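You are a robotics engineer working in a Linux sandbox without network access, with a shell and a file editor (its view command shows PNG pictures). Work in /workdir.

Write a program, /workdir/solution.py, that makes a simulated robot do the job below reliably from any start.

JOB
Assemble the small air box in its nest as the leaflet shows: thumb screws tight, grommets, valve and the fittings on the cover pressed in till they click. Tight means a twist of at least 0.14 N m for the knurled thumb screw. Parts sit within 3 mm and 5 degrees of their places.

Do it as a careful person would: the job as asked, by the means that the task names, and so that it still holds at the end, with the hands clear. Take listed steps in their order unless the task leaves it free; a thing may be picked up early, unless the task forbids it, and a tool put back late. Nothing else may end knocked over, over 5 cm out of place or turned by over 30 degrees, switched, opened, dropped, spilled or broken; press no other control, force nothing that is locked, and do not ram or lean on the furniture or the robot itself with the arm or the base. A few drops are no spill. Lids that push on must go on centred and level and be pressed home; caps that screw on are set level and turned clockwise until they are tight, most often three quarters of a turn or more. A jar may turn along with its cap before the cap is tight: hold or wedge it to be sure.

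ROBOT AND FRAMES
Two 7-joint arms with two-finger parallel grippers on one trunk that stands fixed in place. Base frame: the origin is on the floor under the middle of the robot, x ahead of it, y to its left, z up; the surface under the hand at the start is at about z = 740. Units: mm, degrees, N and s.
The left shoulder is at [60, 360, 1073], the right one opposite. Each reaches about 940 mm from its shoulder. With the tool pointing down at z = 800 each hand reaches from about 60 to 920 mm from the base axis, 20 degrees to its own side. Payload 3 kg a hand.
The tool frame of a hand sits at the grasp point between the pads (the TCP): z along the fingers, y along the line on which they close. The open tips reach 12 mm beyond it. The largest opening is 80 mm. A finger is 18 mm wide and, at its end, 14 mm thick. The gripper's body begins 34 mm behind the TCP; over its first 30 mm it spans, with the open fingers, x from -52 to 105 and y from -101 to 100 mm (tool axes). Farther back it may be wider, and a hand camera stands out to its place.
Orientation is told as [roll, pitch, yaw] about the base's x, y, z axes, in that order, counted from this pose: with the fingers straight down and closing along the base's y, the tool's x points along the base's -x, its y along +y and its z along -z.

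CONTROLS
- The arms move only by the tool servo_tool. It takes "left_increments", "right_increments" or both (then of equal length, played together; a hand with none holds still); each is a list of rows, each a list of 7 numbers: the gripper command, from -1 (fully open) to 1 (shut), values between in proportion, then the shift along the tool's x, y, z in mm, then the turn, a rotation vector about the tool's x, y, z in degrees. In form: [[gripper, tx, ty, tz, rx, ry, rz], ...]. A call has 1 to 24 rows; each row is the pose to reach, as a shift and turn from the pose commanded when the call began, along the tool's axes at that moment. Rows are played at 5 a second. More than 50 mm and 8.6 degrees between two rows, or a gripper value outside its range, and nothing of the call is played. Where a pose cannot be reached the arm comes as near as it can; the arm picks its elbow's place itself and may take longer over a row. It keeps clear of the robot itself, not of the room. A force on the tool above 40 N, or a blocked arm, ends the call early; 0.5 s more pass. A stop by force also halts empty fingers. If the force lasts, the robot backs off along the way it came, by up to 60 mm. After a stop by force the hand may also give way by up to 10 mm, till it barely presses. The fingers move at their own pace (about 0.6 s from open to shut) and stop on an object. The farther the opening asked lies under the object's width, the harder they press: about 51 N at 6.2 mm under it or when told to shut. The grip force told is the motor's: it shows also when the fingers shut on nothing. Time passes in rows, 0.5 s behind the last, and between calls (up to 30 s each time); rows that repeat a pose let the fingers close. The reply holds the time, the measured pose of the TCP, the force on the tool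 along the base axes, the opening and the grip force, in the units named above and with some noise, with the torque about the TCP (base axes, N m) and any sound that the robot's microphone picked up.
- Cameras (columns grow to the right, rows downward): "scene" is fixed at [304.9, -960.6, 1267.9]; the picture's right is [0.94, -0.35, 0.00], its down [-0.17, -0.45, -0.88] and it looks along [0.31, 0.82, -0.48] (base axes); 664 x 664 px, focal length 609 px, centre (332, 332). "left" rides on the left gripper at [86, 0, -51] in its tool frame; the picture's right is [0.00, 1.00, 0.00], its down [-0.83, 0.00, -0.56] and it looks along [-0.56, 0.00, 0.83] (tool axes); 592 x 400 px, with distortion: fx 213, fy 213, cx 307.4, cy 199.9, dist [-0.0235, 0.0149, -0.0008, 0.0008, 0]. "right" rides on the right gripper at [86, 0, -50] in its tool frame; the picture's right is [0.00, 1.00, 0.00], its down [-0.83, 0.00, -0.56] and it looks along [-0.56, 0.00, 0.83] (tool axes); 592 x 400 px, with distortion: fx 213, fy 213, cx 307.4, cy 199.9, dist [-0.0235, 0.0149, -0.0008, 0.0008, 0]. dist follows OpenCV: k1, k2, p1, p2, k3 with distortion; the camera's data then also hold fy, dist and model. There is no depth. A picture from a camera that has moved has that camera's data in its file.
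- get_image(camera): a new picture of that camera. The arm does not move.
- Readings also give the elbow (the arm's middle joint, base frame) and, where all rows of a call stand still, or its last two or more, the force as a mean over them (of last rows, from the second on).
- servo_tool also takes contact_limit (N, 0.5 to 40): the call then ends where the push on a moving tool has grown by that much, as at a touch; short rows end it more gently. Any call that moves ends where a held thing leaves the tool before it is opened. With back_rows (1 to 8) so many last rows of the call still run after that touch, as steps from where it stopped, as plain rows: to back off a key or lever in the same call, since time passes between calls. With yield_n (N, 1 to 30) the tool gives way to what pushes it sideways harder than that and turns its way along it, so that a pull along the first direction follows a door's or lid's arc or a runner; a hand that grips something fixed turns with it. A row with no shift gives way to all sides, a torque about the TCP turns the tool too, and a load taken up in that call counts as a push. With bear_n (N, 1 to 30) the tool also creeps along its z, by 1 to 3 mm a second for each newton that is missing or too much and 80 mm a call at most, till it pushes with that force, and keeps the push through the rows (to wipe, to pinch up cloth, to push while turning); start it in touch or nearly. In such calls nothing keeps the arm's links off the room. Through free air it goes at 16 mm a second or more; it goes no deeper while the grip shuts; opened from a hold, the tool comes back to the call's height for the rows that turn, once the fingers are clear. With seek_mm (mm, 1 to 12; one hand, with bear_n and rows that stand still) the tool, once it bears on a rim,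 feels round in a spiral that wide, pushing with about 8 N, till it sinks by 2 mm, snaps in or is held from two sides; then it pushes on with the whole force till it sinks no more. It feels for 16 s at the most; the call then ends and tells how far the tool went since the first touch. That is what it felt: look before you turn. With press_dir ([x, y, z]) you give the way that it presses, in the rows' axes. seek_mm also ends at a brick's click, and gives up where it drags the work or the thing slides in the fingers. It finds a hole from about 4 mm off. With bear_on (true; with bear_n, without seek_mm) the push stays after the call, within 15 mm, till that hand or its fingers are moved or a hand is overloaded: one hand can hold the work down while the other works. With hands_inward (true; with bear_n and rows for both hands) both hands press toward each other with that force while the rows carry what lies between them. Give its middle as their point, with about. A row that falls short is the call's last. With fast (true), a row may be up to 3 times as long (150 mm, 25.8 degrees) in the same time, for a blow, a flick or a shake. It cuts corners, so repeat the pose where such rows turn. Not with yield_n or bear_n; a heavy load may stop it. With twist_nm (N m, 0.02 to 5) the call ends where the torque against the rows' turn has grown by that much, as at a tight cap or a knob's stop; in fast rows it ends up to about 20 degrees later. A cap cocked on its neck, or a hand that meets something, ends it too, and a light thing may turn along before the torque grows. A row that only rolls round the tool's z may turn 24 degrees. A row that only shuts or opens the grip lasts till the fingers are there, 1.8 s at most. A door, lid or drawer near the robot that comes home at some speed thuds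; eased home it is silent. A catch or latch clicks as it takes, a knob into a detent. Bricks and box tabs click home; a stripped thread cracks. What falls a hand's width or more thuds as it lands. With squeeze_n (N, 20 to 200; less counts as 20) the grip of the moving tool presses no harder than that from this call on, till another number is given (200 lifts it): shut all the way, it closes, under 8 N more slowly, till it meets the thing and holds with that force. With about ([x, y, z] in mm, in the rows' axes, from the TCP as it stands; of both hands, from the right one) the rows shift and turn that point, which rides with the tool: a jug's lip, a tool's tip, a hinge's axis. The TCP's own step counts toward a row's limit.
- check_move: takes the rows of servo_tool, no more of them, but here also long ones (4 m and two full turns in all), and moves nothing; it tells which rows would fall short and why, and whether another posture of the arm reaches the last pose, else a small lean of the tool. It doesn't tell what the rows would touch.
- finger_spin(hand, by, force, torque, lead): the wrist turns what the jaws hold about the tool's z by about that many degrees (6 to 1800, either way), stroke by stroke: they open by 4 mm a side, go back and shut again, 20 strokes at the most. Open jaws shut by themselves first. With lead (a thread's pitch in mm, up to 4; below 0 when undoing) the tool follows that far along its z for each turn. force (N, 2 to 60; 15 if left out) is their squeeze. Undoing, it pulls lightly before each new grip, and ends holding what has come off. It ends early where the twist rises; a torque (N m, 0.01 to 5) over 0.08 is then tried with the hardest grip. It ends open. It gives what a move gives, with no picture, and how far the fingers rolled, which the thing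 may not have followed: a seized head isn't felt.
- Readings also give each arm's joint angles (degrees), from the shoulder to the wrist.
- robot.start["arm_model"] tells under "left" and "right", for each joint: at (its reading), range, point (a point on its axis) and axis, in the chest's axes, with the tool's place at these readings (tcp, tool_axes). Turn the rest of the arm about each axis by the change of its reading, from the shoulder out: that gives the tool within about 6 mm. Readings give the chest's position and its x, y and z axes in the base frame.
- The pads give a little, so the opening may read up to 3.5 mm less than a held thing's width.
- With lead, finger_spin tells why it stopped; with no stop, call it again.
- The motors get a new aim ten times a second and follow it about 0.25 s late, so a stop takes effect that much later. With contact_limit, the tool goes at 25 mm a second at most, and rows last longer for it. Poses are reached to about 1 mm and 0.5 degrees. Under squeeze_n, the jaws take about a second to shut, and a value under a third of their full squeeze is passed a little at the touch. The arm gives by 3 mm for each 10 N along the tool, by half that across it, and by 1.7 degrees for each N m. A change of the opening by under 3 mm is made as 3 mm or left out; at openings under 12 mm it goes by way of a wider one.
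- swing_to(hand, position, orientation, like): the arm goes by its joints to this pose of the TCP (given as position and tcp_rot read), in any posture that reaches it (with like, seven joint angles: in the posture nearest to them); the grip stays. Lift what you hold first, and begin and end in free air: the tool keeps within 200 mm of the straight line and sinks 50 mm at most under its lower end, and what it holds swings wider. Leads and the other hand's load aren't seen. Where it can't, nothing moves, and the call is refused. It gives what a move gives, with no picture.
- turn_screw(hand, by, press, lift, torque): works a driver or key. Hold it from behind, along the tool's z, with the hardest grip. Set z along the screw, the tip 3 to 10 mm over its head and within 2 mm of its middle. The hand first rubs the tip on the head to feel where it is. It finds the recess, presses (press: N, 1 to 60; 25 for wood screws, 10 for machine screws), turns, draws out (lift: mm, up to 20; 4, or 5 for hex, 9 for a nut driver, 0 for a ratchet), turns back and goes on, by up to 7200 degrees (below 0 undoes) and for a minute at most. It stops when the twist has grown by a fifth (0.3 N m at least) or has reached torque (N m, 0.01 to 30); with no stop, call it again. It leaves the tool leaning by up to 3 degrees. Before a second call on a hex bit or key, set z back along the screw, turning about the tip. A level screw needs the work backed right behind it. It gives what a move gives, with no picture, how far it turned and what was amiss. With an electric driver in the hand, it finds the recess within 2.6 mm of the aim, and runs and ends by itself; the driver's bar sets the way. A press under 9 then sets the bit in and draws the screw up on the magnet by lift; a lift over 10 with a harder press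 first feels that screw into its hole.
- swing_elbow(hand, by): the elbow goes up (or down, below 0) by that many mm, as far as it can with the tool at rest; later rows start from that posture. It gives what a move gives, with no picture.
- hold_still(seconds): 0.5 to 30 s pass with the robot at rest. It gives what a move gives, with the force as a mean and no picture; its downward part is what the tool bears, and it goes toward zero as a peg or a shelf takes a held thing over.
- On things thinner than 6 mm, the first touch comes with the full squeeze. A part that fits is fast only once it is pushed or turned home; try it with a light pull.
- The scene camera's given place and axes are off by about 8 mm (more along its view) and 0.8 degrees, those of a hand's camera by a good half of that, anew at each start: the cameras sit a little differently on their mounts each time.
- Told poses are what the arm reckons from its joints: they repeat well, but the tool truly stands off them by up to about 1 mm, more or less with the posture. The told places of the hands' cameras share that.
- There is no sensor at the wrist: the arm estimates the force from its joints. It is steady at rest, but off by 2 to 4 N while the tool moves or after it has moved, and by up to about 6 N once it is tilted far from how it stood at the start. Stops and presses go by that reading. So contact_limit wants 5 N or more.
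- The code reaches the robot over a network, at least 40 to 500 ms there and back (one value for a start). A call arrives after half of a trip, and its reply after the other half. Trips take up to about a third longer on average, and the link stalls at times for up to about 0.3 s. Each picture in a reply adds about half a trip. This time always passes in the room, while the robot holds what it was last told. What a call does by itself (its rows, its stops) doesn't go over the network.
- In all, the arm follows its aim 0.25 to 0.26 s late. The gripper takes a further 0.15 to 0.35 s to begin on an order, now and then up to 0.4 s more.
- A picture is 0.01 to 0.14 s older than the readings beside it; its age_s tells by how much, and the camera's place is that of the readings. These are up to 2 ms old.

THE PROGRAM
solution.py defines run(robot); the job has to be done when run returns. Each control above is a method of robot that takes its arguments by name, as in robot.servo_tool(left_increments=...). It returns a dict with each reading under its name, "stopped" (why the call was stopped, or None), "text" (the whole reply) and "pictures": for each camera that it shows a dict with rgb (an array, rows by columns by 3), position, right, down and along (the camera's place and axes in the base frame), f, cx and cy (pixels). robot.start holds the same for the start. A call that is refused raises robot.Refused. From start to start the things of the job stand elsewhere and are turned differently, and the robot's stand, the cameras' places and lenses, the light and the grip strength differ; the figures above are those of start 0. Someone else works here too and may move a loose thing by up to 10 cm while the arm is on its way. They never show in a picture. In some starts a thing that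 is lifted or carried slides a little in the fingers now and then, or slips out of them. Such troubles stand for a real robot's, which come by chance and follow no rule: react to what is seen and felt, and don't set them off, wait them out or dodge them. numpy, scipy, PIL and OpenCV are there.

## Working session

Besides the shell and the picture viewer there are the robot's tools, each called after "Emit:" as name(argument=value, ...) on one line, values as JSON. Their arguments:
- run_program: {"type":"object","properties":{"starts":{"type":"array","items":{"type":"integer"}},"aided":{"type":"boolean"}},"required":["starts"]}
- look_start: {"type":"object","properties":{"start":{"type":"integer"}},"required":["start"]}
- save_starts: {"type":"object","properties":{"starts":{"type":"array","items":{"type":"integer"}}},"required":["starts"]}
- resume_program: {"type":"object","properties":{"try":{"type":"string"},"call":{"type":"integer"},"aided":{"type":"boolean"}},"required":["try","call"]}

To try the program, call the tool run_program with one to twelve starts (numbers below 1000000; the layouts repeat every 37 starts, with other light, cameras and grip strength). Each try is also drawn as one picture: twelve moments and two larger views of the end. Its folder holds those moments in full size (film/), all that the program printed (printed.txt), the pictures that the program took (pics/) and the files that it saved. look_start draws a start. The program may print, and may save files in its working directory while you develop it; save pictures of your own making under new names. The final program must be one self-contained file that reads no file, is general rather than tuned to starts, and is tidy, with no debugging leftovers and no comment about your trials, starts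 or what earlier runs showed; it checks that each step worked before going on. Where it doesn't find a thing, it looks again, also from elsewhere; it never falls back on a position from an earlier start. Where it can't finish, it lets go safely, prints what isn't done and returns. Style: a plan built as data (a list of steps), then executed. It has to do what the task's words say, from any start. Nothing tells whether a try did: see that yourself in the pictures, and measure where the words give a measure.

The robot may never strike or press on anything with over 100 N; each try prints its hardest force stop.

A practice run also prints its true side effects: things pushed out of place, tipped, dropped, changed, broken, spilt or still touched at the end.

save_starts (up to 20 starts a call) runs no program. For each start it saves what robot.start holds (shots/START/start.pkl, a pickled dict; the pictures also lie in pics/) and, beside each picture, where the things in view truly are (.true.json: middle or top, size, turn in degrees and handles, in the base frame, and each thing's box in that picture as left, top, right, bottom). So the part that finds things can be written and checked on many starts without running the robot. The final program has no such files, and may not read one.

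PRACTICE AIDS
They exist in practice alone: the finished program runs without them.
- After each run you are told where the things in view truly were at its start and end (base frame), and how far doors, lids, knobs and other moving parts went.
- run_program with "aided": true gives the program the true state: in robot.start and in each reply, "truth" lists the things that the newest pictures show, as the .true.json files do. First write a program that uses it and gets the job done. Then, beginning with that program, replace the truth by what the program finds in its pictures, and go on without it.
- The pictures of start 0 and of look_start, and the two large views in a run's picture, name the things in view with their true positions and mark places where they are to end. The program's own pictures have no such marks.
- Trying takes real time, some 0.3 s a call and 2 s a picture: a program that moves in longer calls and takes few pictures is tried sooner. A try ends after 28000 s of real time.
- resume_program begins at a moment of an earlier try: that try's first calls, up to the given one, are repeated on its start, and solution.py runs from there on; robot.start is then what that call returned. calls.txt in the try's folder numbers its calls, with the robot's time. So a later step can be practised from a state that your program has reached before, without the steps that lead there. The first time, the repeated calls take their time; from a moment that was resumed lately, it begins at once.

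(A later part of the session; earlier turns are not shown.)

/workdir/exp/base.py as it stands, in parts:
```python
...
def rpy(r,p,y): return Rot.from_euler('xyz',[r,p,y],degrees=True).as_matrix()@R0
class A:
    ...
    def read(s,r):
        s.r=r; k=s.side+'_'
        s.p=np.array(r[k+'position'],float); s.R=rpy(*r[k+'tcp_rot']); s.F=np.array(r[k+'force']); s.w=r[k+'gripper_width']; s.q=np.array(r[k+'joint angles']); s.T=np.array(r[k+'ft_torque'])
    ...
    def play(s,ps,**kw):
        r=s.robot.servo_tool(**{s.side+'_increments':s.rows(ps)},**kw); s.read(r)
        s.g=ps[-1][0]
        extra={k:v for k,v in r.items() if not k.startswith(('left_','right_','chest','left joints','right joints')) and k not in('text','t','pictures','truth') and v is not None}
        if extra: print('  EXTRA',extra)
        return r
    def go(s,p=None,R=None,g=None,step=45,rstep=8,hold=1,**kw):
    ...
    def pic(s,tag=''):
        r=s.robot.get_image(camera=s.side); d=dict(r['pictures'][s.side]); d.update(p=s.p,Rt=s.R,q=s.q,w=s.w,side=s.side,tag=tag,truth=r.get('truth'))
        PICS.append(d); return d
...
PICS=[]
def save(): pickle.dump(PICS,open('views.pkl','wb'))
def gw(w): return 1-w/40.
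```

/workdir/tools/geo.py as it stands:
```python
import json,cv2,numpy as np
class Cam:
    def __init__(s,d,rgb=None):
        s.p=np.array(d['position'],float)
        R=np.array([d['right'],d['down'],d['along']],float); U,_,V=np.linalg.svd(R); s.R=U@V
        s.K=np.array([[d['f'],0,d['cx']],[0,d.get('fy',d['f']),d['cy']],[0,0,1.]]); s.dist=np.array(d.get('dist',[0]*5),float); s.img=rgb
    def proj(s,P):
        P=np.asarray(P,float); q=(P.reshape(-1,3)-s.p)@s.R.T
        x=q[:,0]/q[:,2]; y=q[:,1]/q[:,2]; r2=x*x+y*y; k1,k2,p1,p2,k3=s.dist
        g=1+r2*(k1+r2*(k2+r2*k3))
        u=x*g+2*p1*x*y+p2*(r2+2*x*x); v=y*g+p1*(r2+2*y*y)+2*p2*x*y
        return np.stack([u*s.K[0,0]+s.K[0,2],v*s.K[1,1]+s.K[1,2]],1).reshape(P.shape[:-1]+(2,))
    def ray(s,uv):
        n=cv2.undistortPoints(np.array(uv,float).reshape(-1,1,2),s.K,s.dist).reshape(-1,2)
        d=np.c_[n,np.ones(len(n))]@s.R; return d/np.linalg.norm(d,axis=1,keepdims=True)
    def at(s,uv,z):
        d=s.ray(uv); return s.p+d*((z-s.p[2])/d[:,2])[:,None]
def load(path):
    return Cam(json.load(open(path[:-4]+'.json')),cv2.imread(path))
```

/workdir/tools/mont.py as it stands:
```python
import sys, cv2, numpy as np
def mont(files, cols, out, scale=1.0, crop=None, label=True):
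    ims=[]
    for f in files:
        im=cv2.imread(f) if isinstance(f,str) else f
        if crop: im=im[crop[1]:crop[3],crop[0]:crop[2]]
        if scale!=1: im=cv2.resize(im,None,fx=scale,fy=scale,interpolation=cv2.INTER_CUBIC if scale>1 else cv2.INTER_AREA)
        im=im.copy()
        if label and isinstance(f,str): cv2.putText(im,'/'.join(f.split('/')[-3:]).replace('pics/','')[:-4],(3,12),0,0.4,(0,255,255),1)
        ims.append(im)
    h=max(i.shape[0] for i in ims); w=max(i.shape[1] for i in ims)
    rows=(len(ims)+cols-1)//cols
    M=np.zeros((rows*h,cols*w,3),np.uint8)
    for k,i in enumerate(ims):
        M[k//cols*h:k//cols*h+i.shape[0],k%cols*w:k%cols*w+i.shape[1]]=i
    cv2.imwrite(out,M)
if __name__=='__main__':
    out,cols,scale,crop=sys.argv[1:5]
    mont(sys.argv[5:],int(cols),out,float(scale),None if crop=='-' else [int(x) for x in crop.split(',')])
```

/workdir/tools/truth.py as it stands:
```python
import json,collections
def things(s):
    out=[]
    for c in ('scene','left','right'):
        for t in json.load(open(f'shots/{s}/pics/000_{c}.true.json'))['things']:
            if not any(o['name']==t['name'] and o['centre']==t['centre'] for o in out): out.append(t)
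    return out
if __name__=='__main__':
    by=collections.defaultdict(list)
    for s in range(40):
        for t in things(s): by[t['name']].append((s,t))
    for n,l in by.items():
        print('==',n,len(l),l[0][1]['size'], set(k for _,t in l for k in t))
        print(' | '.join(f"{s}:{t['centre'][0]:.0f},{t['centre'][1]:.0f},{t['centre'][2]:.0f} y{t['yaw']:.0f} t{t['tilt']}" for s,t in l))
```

View /workdir/v/a.png

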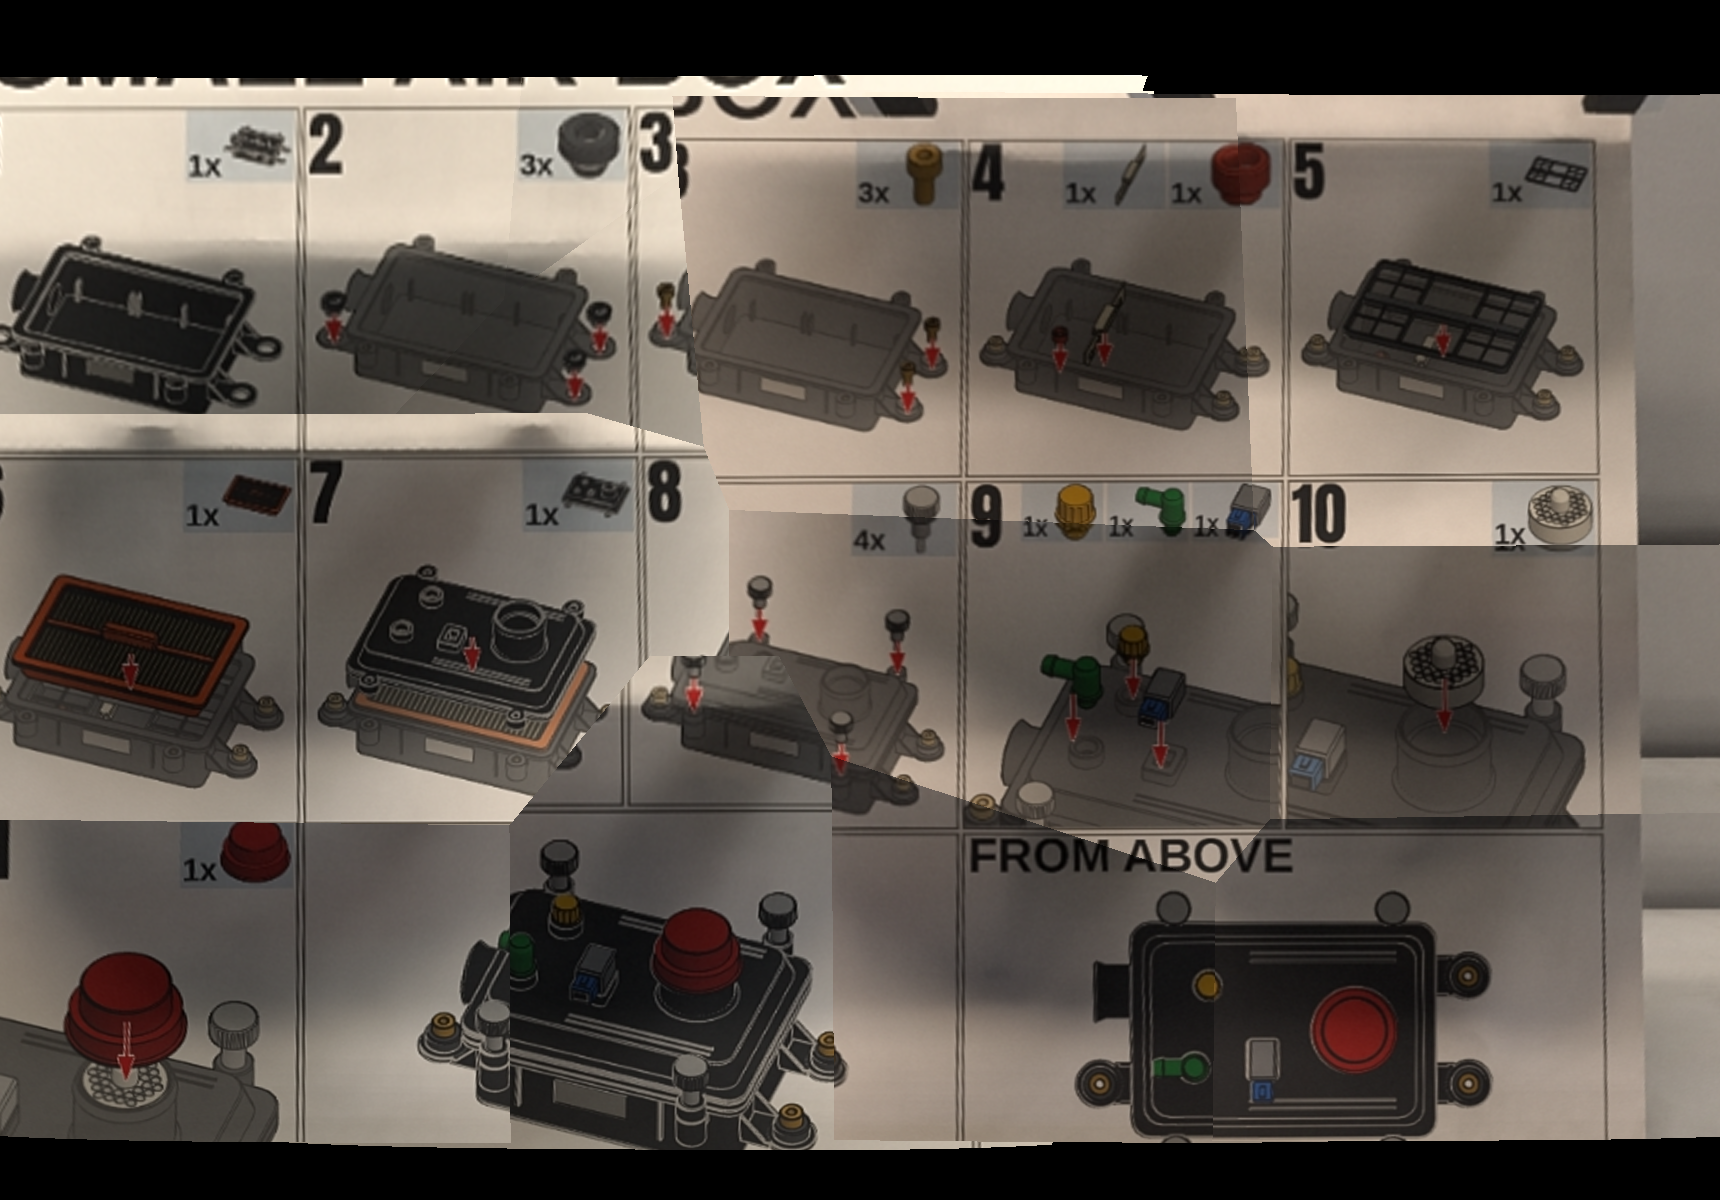

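View /workdir/v/b.png

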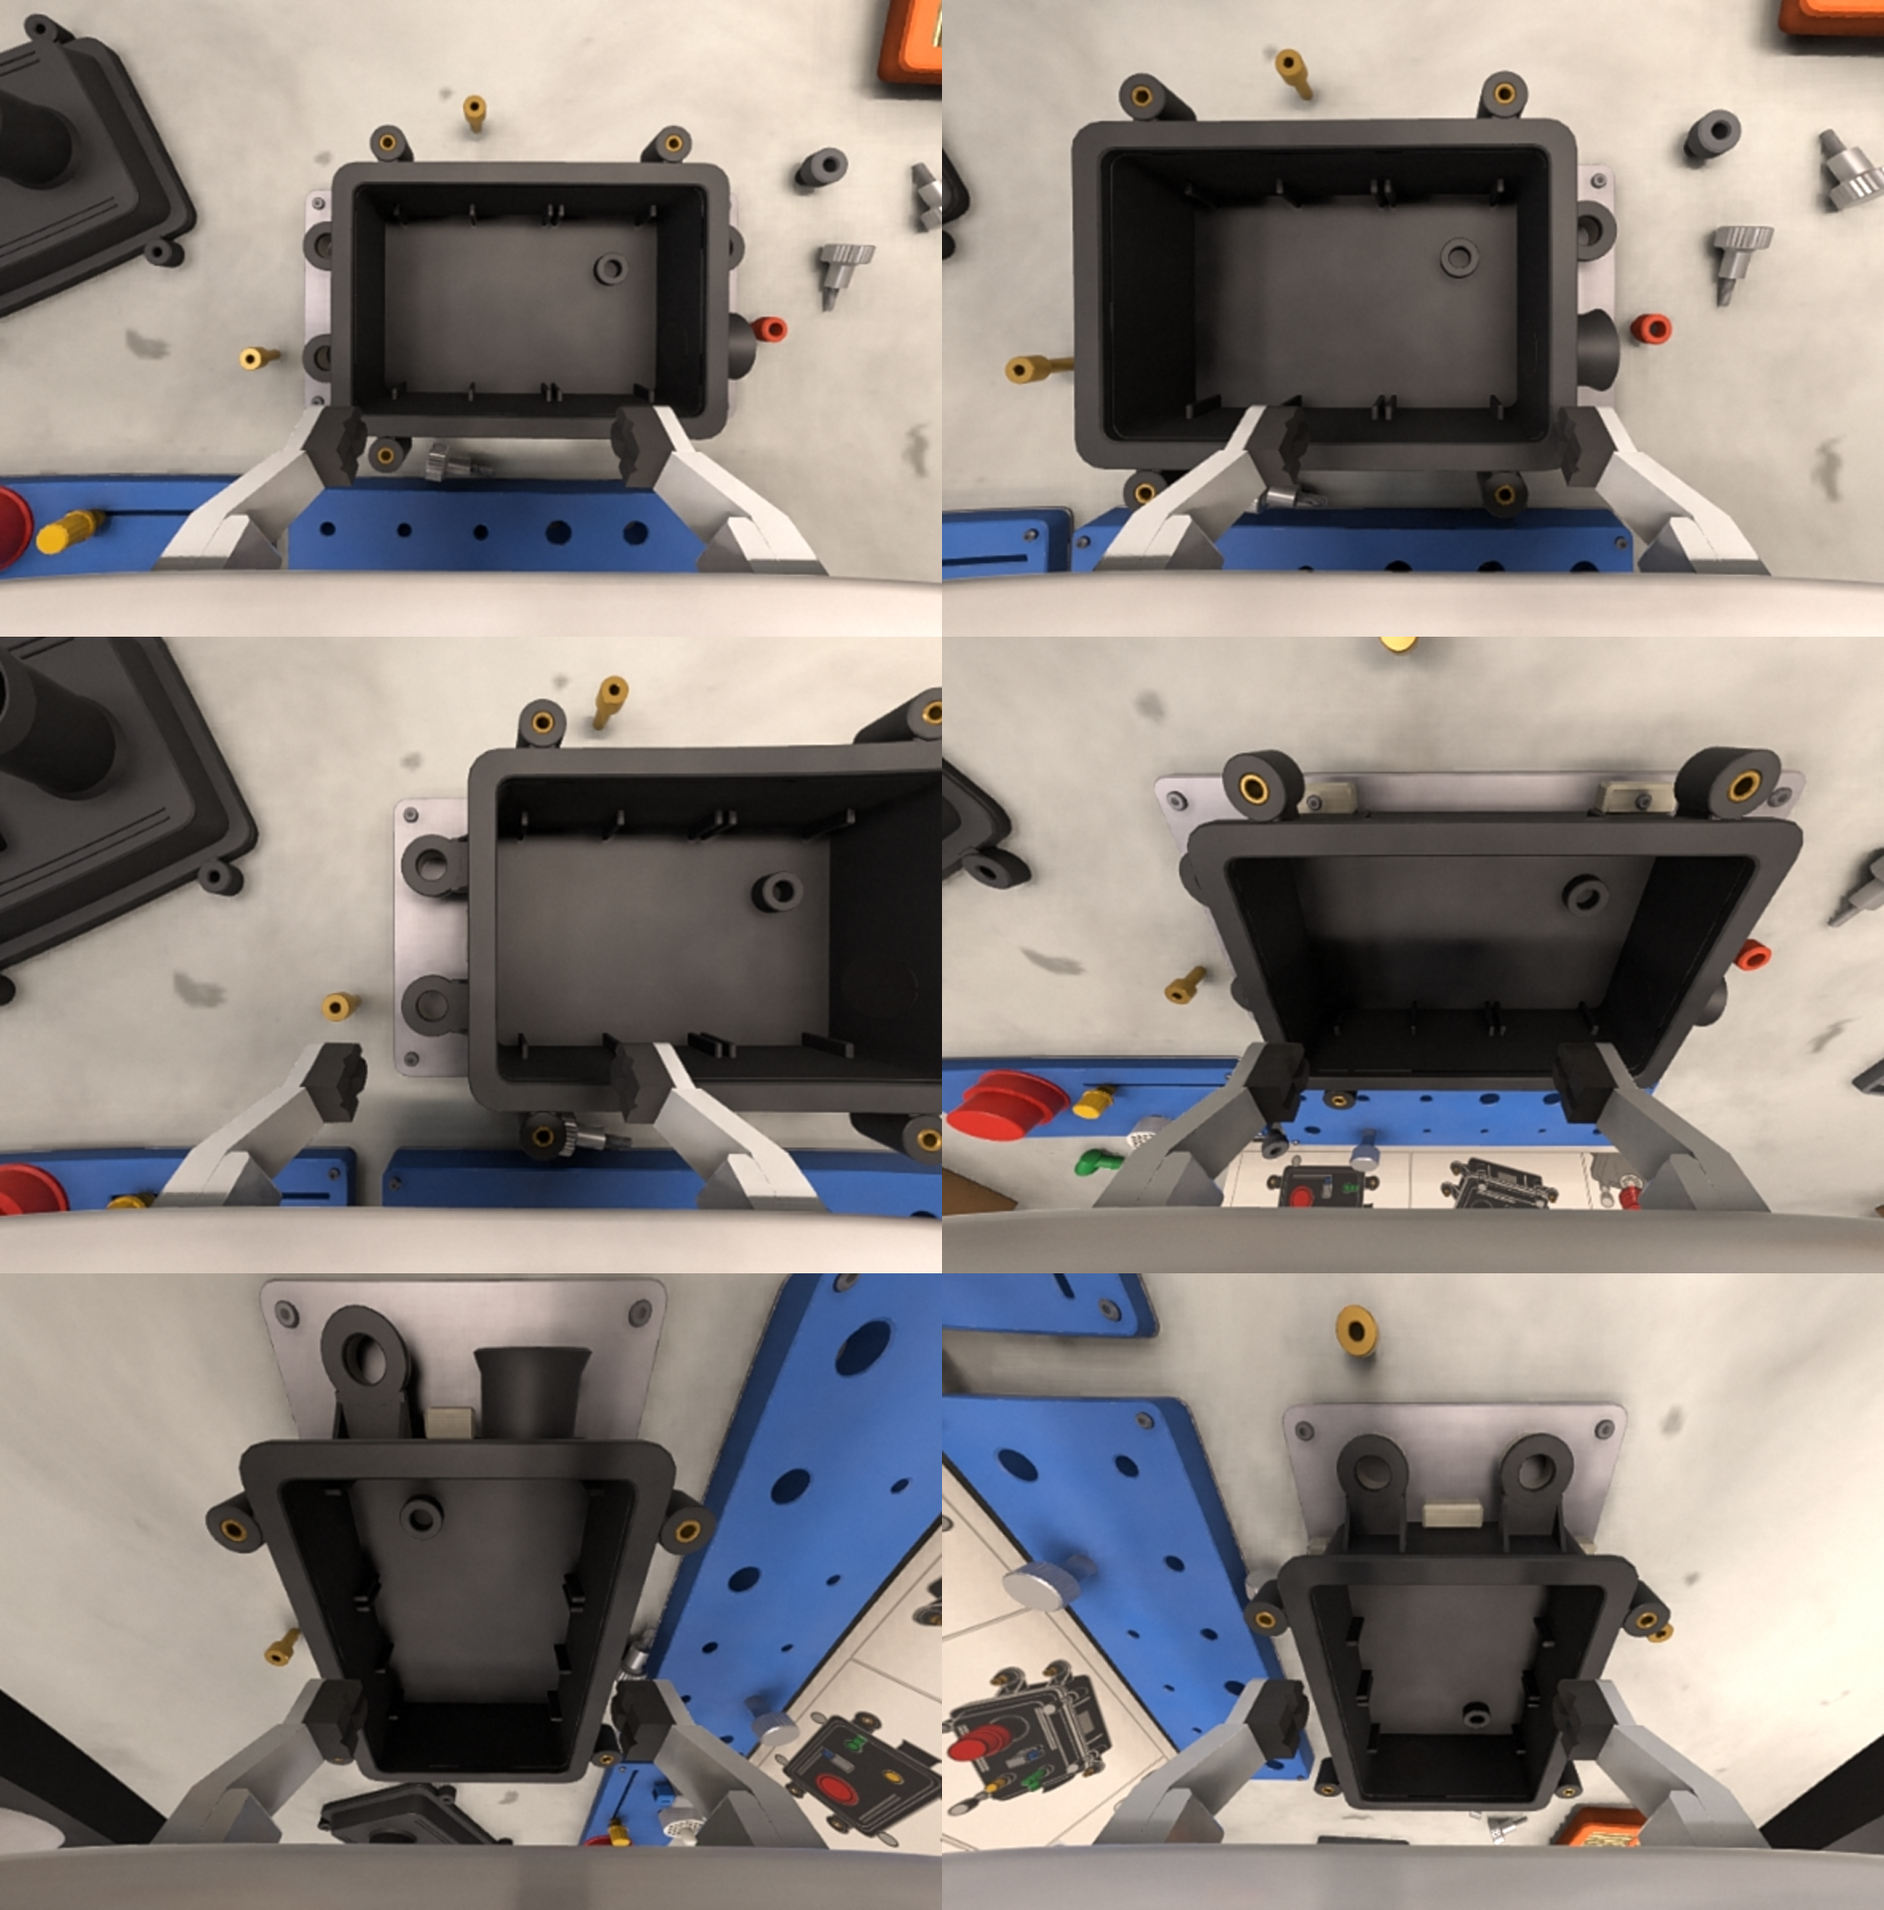

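View /workdir/v/c.png

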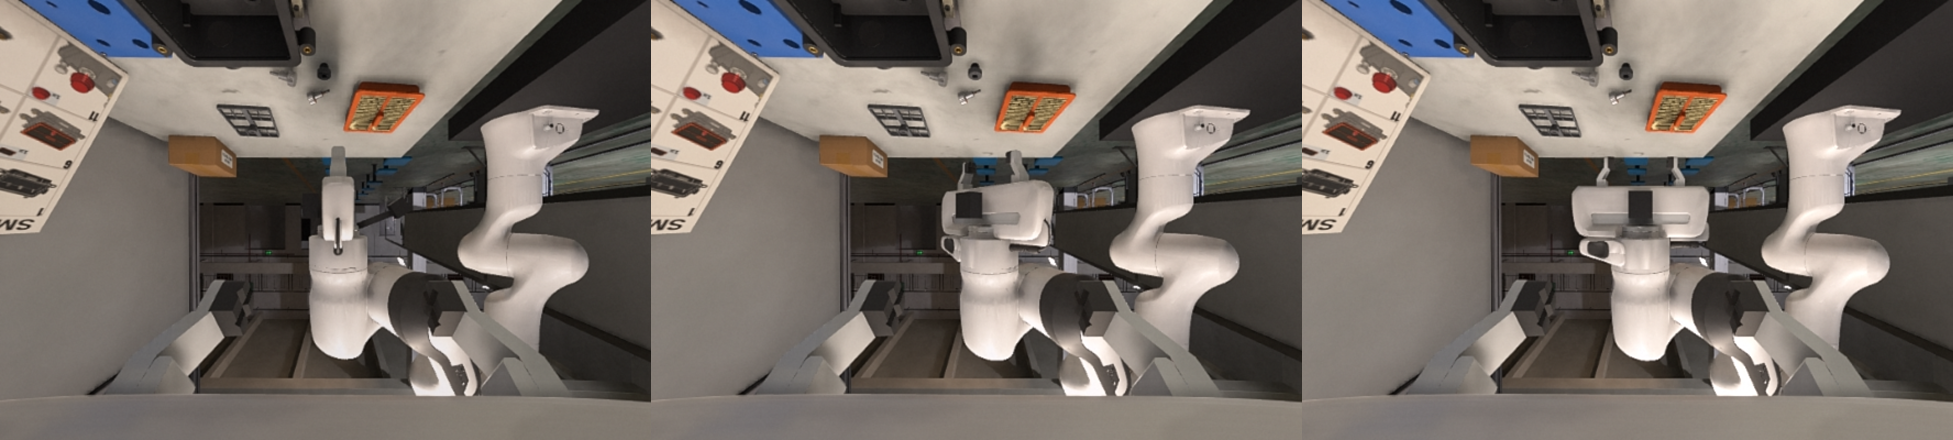

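```bash
cd /workdir
cat exp/base.py > solution.py; cat >> solution.py <<'E'
def run(robot):
    L=A(robot,'left'); R=A(robot,'right')
    L.go([450,450,1050])
    for tgt in ([420,-100,900],[500,-20,880],[500,-20,885],[502,-20,885],[502.7,-20,885],[502.7,-19.3,885],[400,-60,850]):
        r=R.go(tgt,rpy(0,0,0),hold=0); s=[R.p-tgt]
        for i in range(3):
            R.read(robot.hold_still(seconds=0.5)); s.append(R.p-tgt)
        print(tgt,*s,r['right_tcp_rot'],R.r['right_tcp_rot'],R.F)
    R.go(g=gw(22),hold=4); print('w',R.w)
    for name,Rr,z in [('down',rpy(0,0,0),765)]+[('camup%d'%a,rpy(0,a,0),800) for a in (40,50,60,70)]+[('camdown%d'%a,rpy(0,-a,0),800) for a in (20,28,36,45)]+[('roll%d'%a,rpy(a,0,0),810) for a in (20,30,40)]:
        R.go([400,-60,850],Rr); R.go([400,-60,z])
        r=R.go([400,-60,735],step=4,hold=0,contact_limit=6)
        print(name,R.p,R.F,R.T*1000,r['stopped'])
        R.go([400,-60,850])
    R.go([400,-60,850],rpy(0,0,0)); R.go(g=1,hold=4); print('w',R.w); R.pic('fing'); R.go([400,-60,765]);  r=R.go([400,-60,735],step=2,hold=0,contact_limit=6); print(R.p,R.F); print(r['text'])
    R.go([400,-60,850])
    for w in (4,8,12,14,20,30,50,80):
        R.go(g=gw(w),hold=4); print(w,R.w); R.pic('fing')
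    R.go([420,-60,900],Rot.from_euler('z',90,degrees=True).as_matrix()@rpy(0,-56,0),g=-1)
    Rc=R.p+R.R@[86,0,-50]
    for yaw in (0,-35,-90):
        L.go([420,30,Rc[2]-45],rpy(0,0,yaw),g=gw(40)) if False else None
    save()
E
```

```text
(no output)
```

Emit:
run_program(starts=[0])

```text
start 0: the program ran to its end; ended at 154 s after 101 calls; force stops 2, the hardest at 40 N; side effects: none; picture: runs/007_start0/film.png
truly, at the start (base frame, mm): water baffle middle [625.0, -568.0, 751.0], turned -74.0 degrees; support grid middle [715.0, 354.0, 744.0], turned -97.0 degrees; small filter element middle [417.0, 272.0, 758.0], turned -96.0 degrees; small air box cover middle [539.0, -384.0, 769.0], turned 116.0 degrees; brass bush middle [491.0, -80.0, 752.0], turned 118.0 degrees; brass bush middle [933.0, -365.0, 752.0], turned 106.0 degrees; brass bush middle [645.0, -215.0, 752.0], turned 102.0 degrees; flow straightener middle [809.0, -306.0, 766.0], turned -20.0 degrees; mounting grommet middle [715.0, 353.0, 758.0], turned -49.0 degrees; mounting grommet middle [523.0, 140.0, 749.0], turned 106.0 degrees; mounting grommet middle [818.0, -208.0, 759.0], turned 173.0 degrees; knurled thumb screw middle [592.0, 156.0, 748.0], turned -2.0 degrees; knurled thumb screw middle [537.0, 214.0, 748.0], turned 150.0 degrees; knurled thumb screw middle [715.0, -87.0, 751.0], turned 80.0 degrees; knurled thumb screw middle [798.0, -122.0, 765.0], turned -90.0 degrees; drain valve middle [625.0, 108.0, 749.0], turned -91.0 degrees
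truly, at the end (base frame, mm): water baffle middle [625.0, -568.0, 751.0], turned -74.0 degrees; support grid middle [715.0, 354.0, 744.0], turned -97.0 degrees; small filter element middle [417.0, 272.0, 758.0], turned -96.0 degrees; small air box cover middle [539.0, -384.0, 769.0], turned 116.0 degrees; brass bush middle [492.0, -80.0, 753.0], turned 118.0 degrees; brass bush middle [933.0, -365.0, 752.0], turned 106.0 degrees; brass bush middle [645.0, -215.0, 752.0], turned 102.0 degrees; flow straightener middle [809.0, -306.0, 766.0], turned -20.0 degrees; mounting grommet middle [715.0, 353.0, 758.0], turned -49.0 degrees; mounting grommet middle [523.0, 140.0, 749.0], turned 106.0 degrees; mounting grommet middle [818.0, -208.0, 759.0], turned 173.0 degrees; knurled thumb screw middle [592.0, 156.0, 748.0], turned -2.0 degrees; knurled thumb screw middle [537.0, 214.0, 748.0], turned 150.0 degrees; knurled thumb screw middle [715.0, -87.0, 751.0], turned 80.0 degrees; knurled thumb screw middle [798.0, -122.0, 765.0], turned -90.0 degrees; drain valve middle [625.0, 108.0, 749.0], turned -91.0 degrees
force on the tool changed by as much as was asked; the commanded pose now lies on the row's line, as far along as the tool got"}
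roll40 [399.3 -60.8 772.1] [-1.   0.9 -1.9] [  0.   0. -70.] stopped in row 12 (right hand): the force on the tool changed by as much as was asked; the commanded pose now lies on the row's line, as far along as the tool got
  EXTRA {'stops so far': '2, the hardest at 40 N'}
  EXTRA {'stops so far': '2, the hardest at 40 N'}
  EXTRA {'stops so far': '2, the hardest at 40 N'}
w 0.0
  EXTRA {'stops so far': '2, the hardest at 40 N'}
  EXTRA {'stopped': "stopped in row 9 (right hand): the force on the tool changed by as much as was asked; the commanded pose now lies on the row's line, as far along as the tool got", 'stops so far': '2, the hardest at 40 N', 'stopped in row 9 (right hand)': "the force on the tool changed by as much as was asked; the commanded pose now lies on the row's line, as far along as the tool got"}
[400.3 -59.1 752.4] [1.2 0.6 1.9]
t: 131.2
left_position: [449.6, 450.3, 1050.5]
left_tcp_rot: [0.0, -0.1, 0.0]
left_force: [0.1, 0.7, 0.9]
left_ft_torque: [-0.1, -0.09, 0.0]
left_gripper_width: 80.0
left_finger_force: 0.0
left_joint angles: [-2.0, -25.0, -10.5, 147.1, -5.2, 57.5, -8.8]
left_elbow: [-0.0, 373.2, 1394.1]
right_position: [400.3, -59.1, 752.4]
right_tcp_rot: [0.2, 0.0, 0.0]
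right_force: [1.2, 0.6, 1.9]
right_ft_torque: [-0.25, 0.21, 0.16]
right_gripper_width: 0.0
right_finger_force: 39.1
right_joint angles: [2.5, 32.0, 30.2, 139.2, -52.0, 19.5, 79.1]
right_elbow: [286.1, -308.9, 1302.9]
right joints allow a turn about the tool's z of: [120.0, -300.0]
chest position: [-0.1, -0.2, 1073.0]
chest axes: [[1.0, 0.0, 0.0], [0.0, 1.0, 0.0], [0.0, 0.0, 1.0]]
stops so far: 2, the hardest at 40 N
stopped in row 9 (right hand): the force on the tool changed by as much as was asked; the commanded pose now lies on the row's line, as far along as the tool got
  EXTRA {'stops so far': '2, the hardest at 40 N'}
  EXTRA {'stops so far': '2, the hardest at 40 N'}
4 4.0
  EXTRA {'stops so far': '2, the hardest at 40 N'}
8 8.0
  EXTRA {'stops so far': '2, the hardest at 40 N'}
12 12.0
  EXTRA {'stops so far': '2, the hardest at 40 N'}
14 15.0
  EXTRA {'stops so far': '2, the hardest at 40 N'}
20 20.0
  EXTRA {'stops so far': '2, the hardest at 40 N'}
30 30.0
  EXTRA {'stops so far': '2, the hardest at 40 N'}
50 50.0
  EXTRA {'stops so far': '2, the hardest at 40 N'}
80 80.0
  EXTRA {'stops so far': '2, the hardest at 40 N'}
```

```bash
cd /workdir; grep -v "stops so far': '., the hardest at 40 N'}$" runs/007_start0/printed.txt | cut -c1-210 | grep -v "EXTRA {'stopped': \"stopped in row" | head -32; python3 - <<'E'
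import sys,pickle; sys.path.insert(0,'tools')
from mont import mont
V=pickle.load(open('runs/007_start0/views.pkl','rb'))
mont([V[i]['rgb'][230:380,170:445,::-1] for i in (0,3,6,8)],2,'v/b.png',3)
E
```

```text
[420, -100, 900] [ 0.2  0.2 -0.3] [0.1 0.3 0.1] [0.1 0.2 0.1] [0.1 0.3 0.1] [-0.1, 0.0, 0.0] [0.0, 0.0, 0.0] [ 0.1 -0.7  0.8]
[500, -20, 880] [-0.1 -0.2  0. ] [ 0.  -0.3  0. ] [ 0.  -0.3 -0.1] [ 0.  -0.3 -0.1] [-0.2, 0.1, 0.0] [0.0, 0.0, 0.0] [-0.3 -0.8  0.3]
[500, -20, 885] [ 0.3  0.5 -0.3] [ 0.3  0.5 -0.3] [ 0.3  0.5 -0.3] [ 0.3  0.5 -0.3] [0.0, 0.0, 0.0] [0.0, 0.0, 0.0] [-0.6  0.   0.1]
[502, -20, 885] [-0.3 -0.2  0. ] [-0.3 -0.1  0. ] [-0.3 -0.1  0. ] [-0.3 -0.1  0. ] [0.0, 0.0, 0.0] [0.0, 0.0, 0.0] [ 0.1 -0.3  0.1]
[502.7, -20, 885] [-0.2 -0.4  0.3] [-0.2 -0.4  0.3] [-0.2 -0.4  0.3] [-0.2 -0.4  0.3] [0.0, 0.0, 0.0] [0.0, 0.0, 0.0] [0.  0.5 0.3]
[502.7, -19.3, 885] [ 0.2 -0.2  0.1] [ 0.2 -0.2  0.1] [ 0.2 -0.2  0.1] [ 0.2 -0.2  0.1] [0.0, 0.0, 0.0] [0.0, 0.0, 0.0] [ 0.6  0.1 -0.1]
[400, -60, 850] [-0.2  0.7 -0.1] [0.3 0.9 0.1] [0.3 0.9 0.1] [0.3 0.9 0.1] [0.1, -0.2, -0.1] [0.0, 0.0, 0.0] [ 0.3  0.9 -0.6]
w 22.1
  EXTRA {'stopped': 'stopped in row 5 (right hand): the force on the tool passed its limit at 40 N (the readings are from after the stop); the commanded pose is now the measured one', 'stops so far': '1, the ha
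down [399.6 -59.8 752.4] [-0.1 -0.3  2. ] [ -60. -150.   10.] stopped in row 5 (right hand): the force on the tool passed its limit at 40 N (the readings are from after the stop); the commanded pose is now the 
camup40 [400.1 -59.2 755.1] [ 0.  -1.1  1.2] [-40. -20.  50.] stopped in row 14 (right hand): the force on the tool changed by as much as was asked; the commanded pose now lies on the row's line, as far along a
camup50 [400.2 -59.7 760.2] [ 0.5 -0.2  0. ] [  20. -130.  130.] stopped in row 12 (right hand): the force on the tool changed by as much as was asked; the commanded pose now lies on the row's line, as far alon
camup60 [400.6 -59.6 774.4] [-0.7 -0.8 -1.7] [ 40. 110. 170.] stopped in row 9 (right hand): the force on the tool changed by as much as was asked; the commanded pose now lies on the row's line, as far along as
camup70 [400.1 -59.7 796.6] [-0.4 -0.8  0.9] [-200. -110.    0.] stopped in row 3 (right hand): the force on the tool changed by as much as was asked; the commanded pose now lies on the row's line, as far along
  EXTRA {'stopped': 'stopped in row 14 (right hand): the force on the tool passed its limit at 40 N (the readings are from after the stop); the commanded pose is now the measured one', 'stops so far': '2, the h
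camdown20 [399.9 -59.3 754.7] [-0.1 -0.1  0.4] [ -80. -130.  -70.] stopped in row 14 (right hand): the force on the tool passed its limit at 40 N (the readings are from after the stop); the commanded pose is no
camdown28 [400.  -59.2 755.3] [ 1.  -0.5  1.6] [ 20. 160.  60.] stopped in row 14 (right hand): the force on the tool changed by as much as was asked; the commanded pose now lies on the row's line, as far along
camdown36 [399.9 -59.6 756.6] [0.3 0.5 0.6] [-400.  -20.  -90.] stopped in row 13 (right hand): the force on the tool changed by as much as was asked; the commanded pose now lies on the row's line, as far along
camdown45 [400.  -59.9 772.7] [-0.4  1.9  1.1] [-220.  -10. -230.] stopped in row 9 (right hand): the force on the tool changed by as much as was asked; the commanded pose now lies on the row's line, as far alo
roll20 [399.6 -59.9 760.2] [-0.6  0.8  1.5] [ 30.  40. 170.] stopped in row 14 (right hand): the force on the tool changed by as much as was asked; the commanded pose now lies on the row's line, as far along as
roll30 [400.1 -59.9 763.4] [-0.4  0.7 -0.2] [-160.   40. -120.] stopped in row 14 (right hand): the force on the tool changed by as much as was asked; the commanded pose now lies on the row's line, as far along
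roll40 [399.3 -60.8 772.1] [-1.   0.9 -1.9] [  0.   0. -70.] stopped in row 12 (right hand): the force on the tool changed by as much as was asked; the commanded pose now lies on the row's line, as far along as
w 0.0
[400.3 -59.1 752.4] [1.2 0.6 1.9]
t: 131.2
left_position: [449.6, 450.3, 1050.5]
left_tcp_rot: [0.0, -0.1, 0.0]
left_force: [0.1, 0.7, 0.9]
left_ft_torque: [-0.1, -0.09, 0.0]
left_gripper_width: 80.0
left_finger_force: 0.0
left_joint angles: [-2.0, -25.0, -10.5, 147.1, -5.2, 57.5, -8.8]
```

View /workdir/v/b.png

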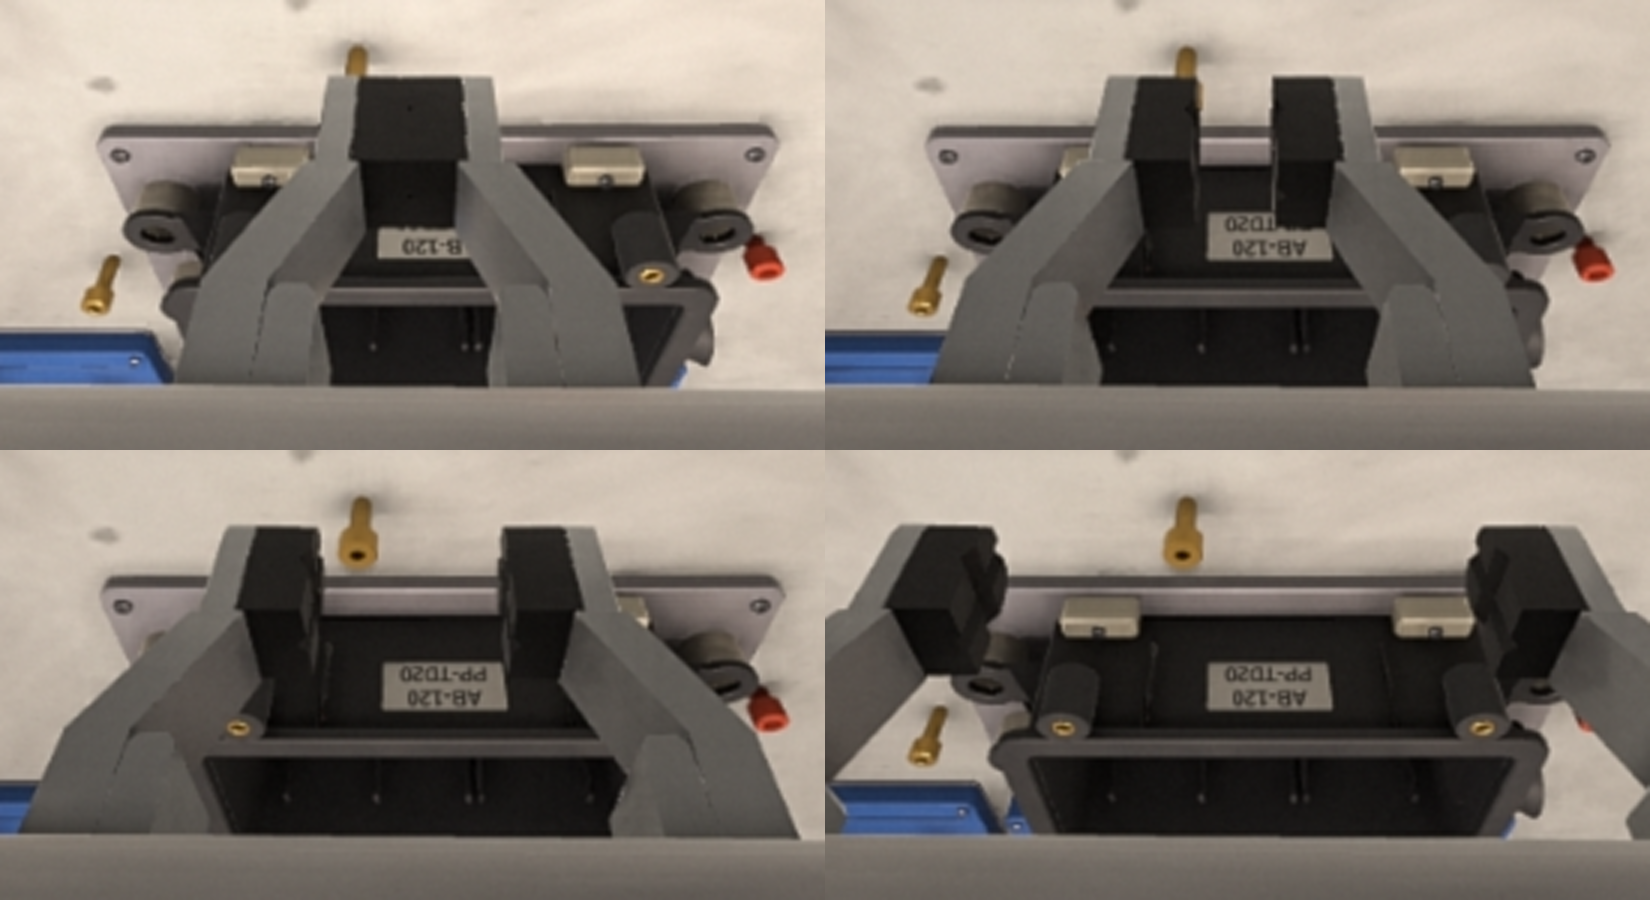

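```bash
cd /workdir
sed -i "s/not k.startswith(('left_','right_','chest','left joints','right joints'))/not k.startswith(('left_','right_','chest','left joints','right joints','stops so far','stopped in'))/" exp/base.py
cat exp/base.py > solution.py; cat >> solution.py <<'E'
def orbit(a,t,z,yaws,offs=(-15,55),zt=860):
    a.go([a.p[0],a.p[1],zt]); first=True
    for y in yaws:
        Rr=rpy(0,0,y)
        for o in offs:
            p=np.array([t[0],t[1],z])+Rr[:,0]*o
            if first: a.go([p[0],p[1],zt],Rr); first=False
            if abs(Rot.from_matrix(a.R.T@Rr).magnitude())>0.2: a.go([a.p[0],a.p[1],max(z,825)],hold=0); a.go([p[0],p[1],max(z,825)],Rr,hold=0)
            a.go(p,Rr); a.pic(t[2])
def run(robot):
    L=A(robot,'left'); R=A(robot,'right')
    L.go([450,450,1050])
    orbit(R,(620,-70,'housing'),870,(0,-90),(-40,60),900); orbit(R,(620,-70,'housing'),870,(0,90,180),(-40,60),900)
    orbit(R,(755,-330,'fit'),805,(180,90,0,-90))
    orbit(R,(786,-248,'sensor'),800,(-60,0,90))
    orbit(R,(850,-410,'elbow'),800,(90,0,-70))
    orbit(R,(625,-568,'baffle'),790,(-74,16,106))
    orbit(R,(539,-384,'cover'),850,(206,116,26,-64),(-40,60),880)
    orbit(R,(491,-80,'bush'),822,(0,),(0,))
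    R.go([450,-450,1050],rpy(0,0,0))
    orbit(L,(537,190,'screw'),790,(0,-90,-170),zt=900)
    orbit(L,(620,135,'valve'),822,(-170,-90,0))
    orbit(L,(417,272,'filter'),830,(84,-6,-96,-186),(-40,60))
    orbit(L,(715,354,'grid'),810,(-187,-97,-7,83),(-40,60))
    orbit(L,(740,0,'tray'),850,(0,-90),(-40,60),880)
    save()
E
```

```text
(no output)
```

Emit:
run_program(starts=[0])

```text
start 0: the program ran to its end; ended at 280 s after 234 calls; force stops 0; side effects: none; picture: runs/008_start0/film.png
truly, at the start (base frame, mm): water baffle middle [625.0, -568.0, 751.0], turned -74.0 degrees; support grid middle [715.0, 354.0, 744.0], turned -97.0 degrees; small filter element middle [417.0, 272.0, 758.0], turned -96.0 degrees; small air box cover middle [539.0, -384.0, 769.0], turned 116.0 degrees; brass bush middle [491.0, -80.0, 752.0], turned 118.0 degrees; brass bush middle [933.0, -365.0, 752.0], turned 106.0 degrees; brass bush middle [645.0, -215.0, 752.0], turned 102.0 degrees; flow straightener middle [809.0, -306.0, 766.0], turned -20.0 degrees; mounting grommet middle [715.0, 353.0, 758.0], turned -49.0 degrees; mounting grommet middle [523.0, 140.0, 749.0], turned 106.0 degrees; mounting grommet middle [818.0, -208.0, 759.0], turned 173.0 degrees; knurled thumb screw middle [592.0, 156.0, 748.0], turned -2.0 degrees; knurled thumb screw middle [537.0, 214.0, 748.0], turned 150.0 degrees; knurled thumb screw middle [715.0, -87.0, 751.0], turned 80.0 degrees; knurled thumb screw middle [798.0, -122.0, 765.0], turned -90.0 degrees; drain valve middle [625.0, 108.0, 749.0], turned -91.0 degrees
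truly, at the end (base frame, mm): water baffle middle [625.0, -568.0, 751.0], turned -74.0 degrees; support grid middle [715.0, 354.0, 744.0], turned -97.0 degrees; small filter element middle [417.0, 272.0, 758.0], turned -96.0 degrees; small air box cover middle [539.0, -384.0, 769.0], turned 116.0 degrees; brass bush middle [491.0, -80.0, 752.0], turned 118.0 degrees; brass bush middle [933.0, -365.0, 752.0], turned 106.0 degrees; brass bush middle [645.0, -215.0, 752.0], turned 102.0 degrees; flow straightener middle [809.0, -306.0, 766.0], turned -20.0 degrees; mounting grommet middle [523.0, 140.0, 749.0], turned 106.0 degrees; mounting grommet middle [818.0, -208.0, 759.0], turned 173.0 degrees; knurled thumb screw middle [592.0, 156.0, 748.0], turned -2.0 degrees; knurled thumb screw middle [537.0, 214.0, 748.0], turned 150.0 degrees; knurled thumb screw middle [715.0, -87.0, 751.0], turned 80.0 degrees; knurled thumb screw middle [798.0, -122.0, 765.0], turned -90.0 degrees; drain valve middle [625.0, 108.0, 749.0], turned -91.0 degrees; blanking bung middle [748.0, -321.0, 764.0], turned -155.0 degrees
```

```bash
cd /workdir; cat > tools/siftcal.py <<'E'
import sys,pickle; sys.path.insert(0,'tools')
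from geo import *
from scipy.spatial.transform import Rotation as Rot
from scipy.optimize import least_squares
np.set_printoptions(precision=2,suppress=True,linewidth=160)
V=pickle.load(open(sys.argv[1],'rb'))
sift=cv2.SIFT_create(contrastThreshold=0.02,enable_precise_upscale=True); bf=cv2.BFMatcher()
out={}
for side in('left','right'):
    W=[v for v in V if v['side']==side]; C=[Cam(v) for v in W]; F=[]
    for v in W:
        m=np.zeros((400,592),np.uint8); m[3:250]=255
        F.append(sift.detectAndCompute(cv2.cvtColor(v['rgb'],cv2.COLOR_RGB2GRAY),m))
    rows=[]
    for i in range(len(W)):
        for j in range(i):
            if not 30<np.linalg.norm(C[i].p-C[j].p)<260 or F[i][1] is None or F[j][1] is None or len(F[j][0])<3: continue
            for m,n in bf.knnMatch(F[i][1],F[j][1],k=2):
                if m.distance<0.8*n.distance and F[i][0][m.queryIdx].size<12:
                    rows.append((i,j,*F[i][0][m.queryIdx].pt,*F[j][0][m.trainIdx].pt))
    rows=np.array(rows); I=rows[:,0].astype(int); J=rows[:,1].astype(int)
    nn=lambda uv: cv2.undistortPoints(uv.reshape(-1,1,2).copy(),C[0].K,C[0].dist).reshape(-1,2)
    a=nn(rows[:,2:4]); b=nn(rows[:,4:6]); Rs=np.array([c.R for c in C]); Ps=np.array([c.p for c in C])
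    def res(x,full=False):
        dR=Rot.from_rotvec(np.radians(x[3:6])).as_matrix()
        def ray(n,K):
            d=np.einsum('ni,nij->nj',np.c_[n*(1+x[6]/100),np.ones(len(n))]@dR,Rs[K]); return Ps[K]+np.einsum('i,nij->nj',x[:3],Rs[K]),d/np.linalg.norm(d,axis=1)[:,None]
        p,d=ray(a,I); q,e=ray(b,J); c=np.cross(d,e); l=np.linalg.norm(c,axis=1); r=np.sum((q-p)*c,1)/l
        if full: t=np.sum(np.cross(q-p,e)*c,1)/l**2; return r,p+d*t[:,None]
        return r[ok]
    x=np.zeros(7)
    for th in(10,3,1.2):
        r,P=res(x,1); ok=(abs(r)<th)&(P[:,2]>725)&(P[:,2]<850)
        x=least_squares(res,x,loss='cauchy',f_scale=th/5).x
    r,P=res(x,1); print(side,x,ok.sum(),np.median(abs(r[ok])),np.histogram(P[ok,2],np.arange(734,747))[0]); out[side]=x
pickle.dump(out,open(sys.argv[1].replace('views','cal'),'wb'))
E
python3 tools/siftcal.py runs/008_start0/views.pkl; python3 tools/siftcal.py runs/006_start0/views.pkl 2>&1 | tail -3; cat runs/008_start0/printed.txt | cut -c1-200; python3 -c "
import pickle
print([(i,v['tag']) for i,v in enumerate(pickle.load(open('runs/008_start0/views.pkl','rb')))])"
```

```text
left [ -1.03 -10.14  10.63   0.01   0.29  -0.12  -0.58] 142 0.38835742843417975 [3 2 4 0 4 2 1 2 3 3 1 6]
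right [ 1.3  -2.15  1.83 -0.05  0.43 -0.14  0.19] 491 0.3300861065057792 [ 8  5  7 25 17 20 39 17  8  8  8  5]
  ret = ret.dtype.type(ret / rcount)
left [ 789.51  761.45 -917.87    4.94  -10.85    3.02  -39.4 ] 0 nan [0 0 0 0 0 0 0 0 0 0 0 0]
right [ 1.03  4.22 -4.49  0.    0.43 -0.04  1.08] 560 0.09895296767587125 [3 3 4 2 1 1 0 0 3 2 4 5]
[(0, 'housing'), (1, 'housing'), (2, 'housing'), (3, 'housing'), (4, 'housing'), (5, 'housing'), (6, 'housing'), (7, 'housing'), (8, 'housing'), (9, 'housing'), (10, 'fit'), (11, 'fit'), (12, 'fit'), (13, 'fit'), (14, 'fit'), (15, 'fit'), (16, 'fit'), (17, 'fit'), (18, 'sensor'), (19, 'sensor'), (20, 'sensor'), (21, 'sensor'), (22, 'sensor'), (23, 'sensor'), (24, 'elbow'), (25, 'elbow'), (26, 'elbow'), (27, 'elbow'), (28, 'elbow'), (29, 'elbow'), (30, 'baffle'), (31, 'baffle'), (32, 'baffle'), (33, 'baffle'), (34, 'baffle'), (35, 'baffle'), (36, 'cover'), (37, 'cover'), (38, 'cover'), (39, 'cover'), (40, 'cover'), (41, 'cover'), (42, 'cover'), (43, 'cover'), (44, 'bush'), (45, 'screw'), (46, 'screw'), (47, 'screw'), (48, 'screw'), (49, 'screw'), (50, 'screw'), (51, 'valve'), (52, 'valve'), (53, 'valve'), (54, 'valve'), (55, 'valve'), (56, 'valve'), (57, 'filter'), (58, 'filter'), (59, 'filter'), (60, 'filter'), (61, 'filter'), (62, 'filter'), (63, 'filter'), (64, 'filter'), (65, 'grid'), (66, 'grid'), (67, 'grid'), (68, 'grid'), (69, 'grid'), (70, 'grid'), (71, 'grid'), (72, 'grid'), (73, 'tray'), (74, 'tray'), (75, 'tray'), (76, 'tray')]
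```

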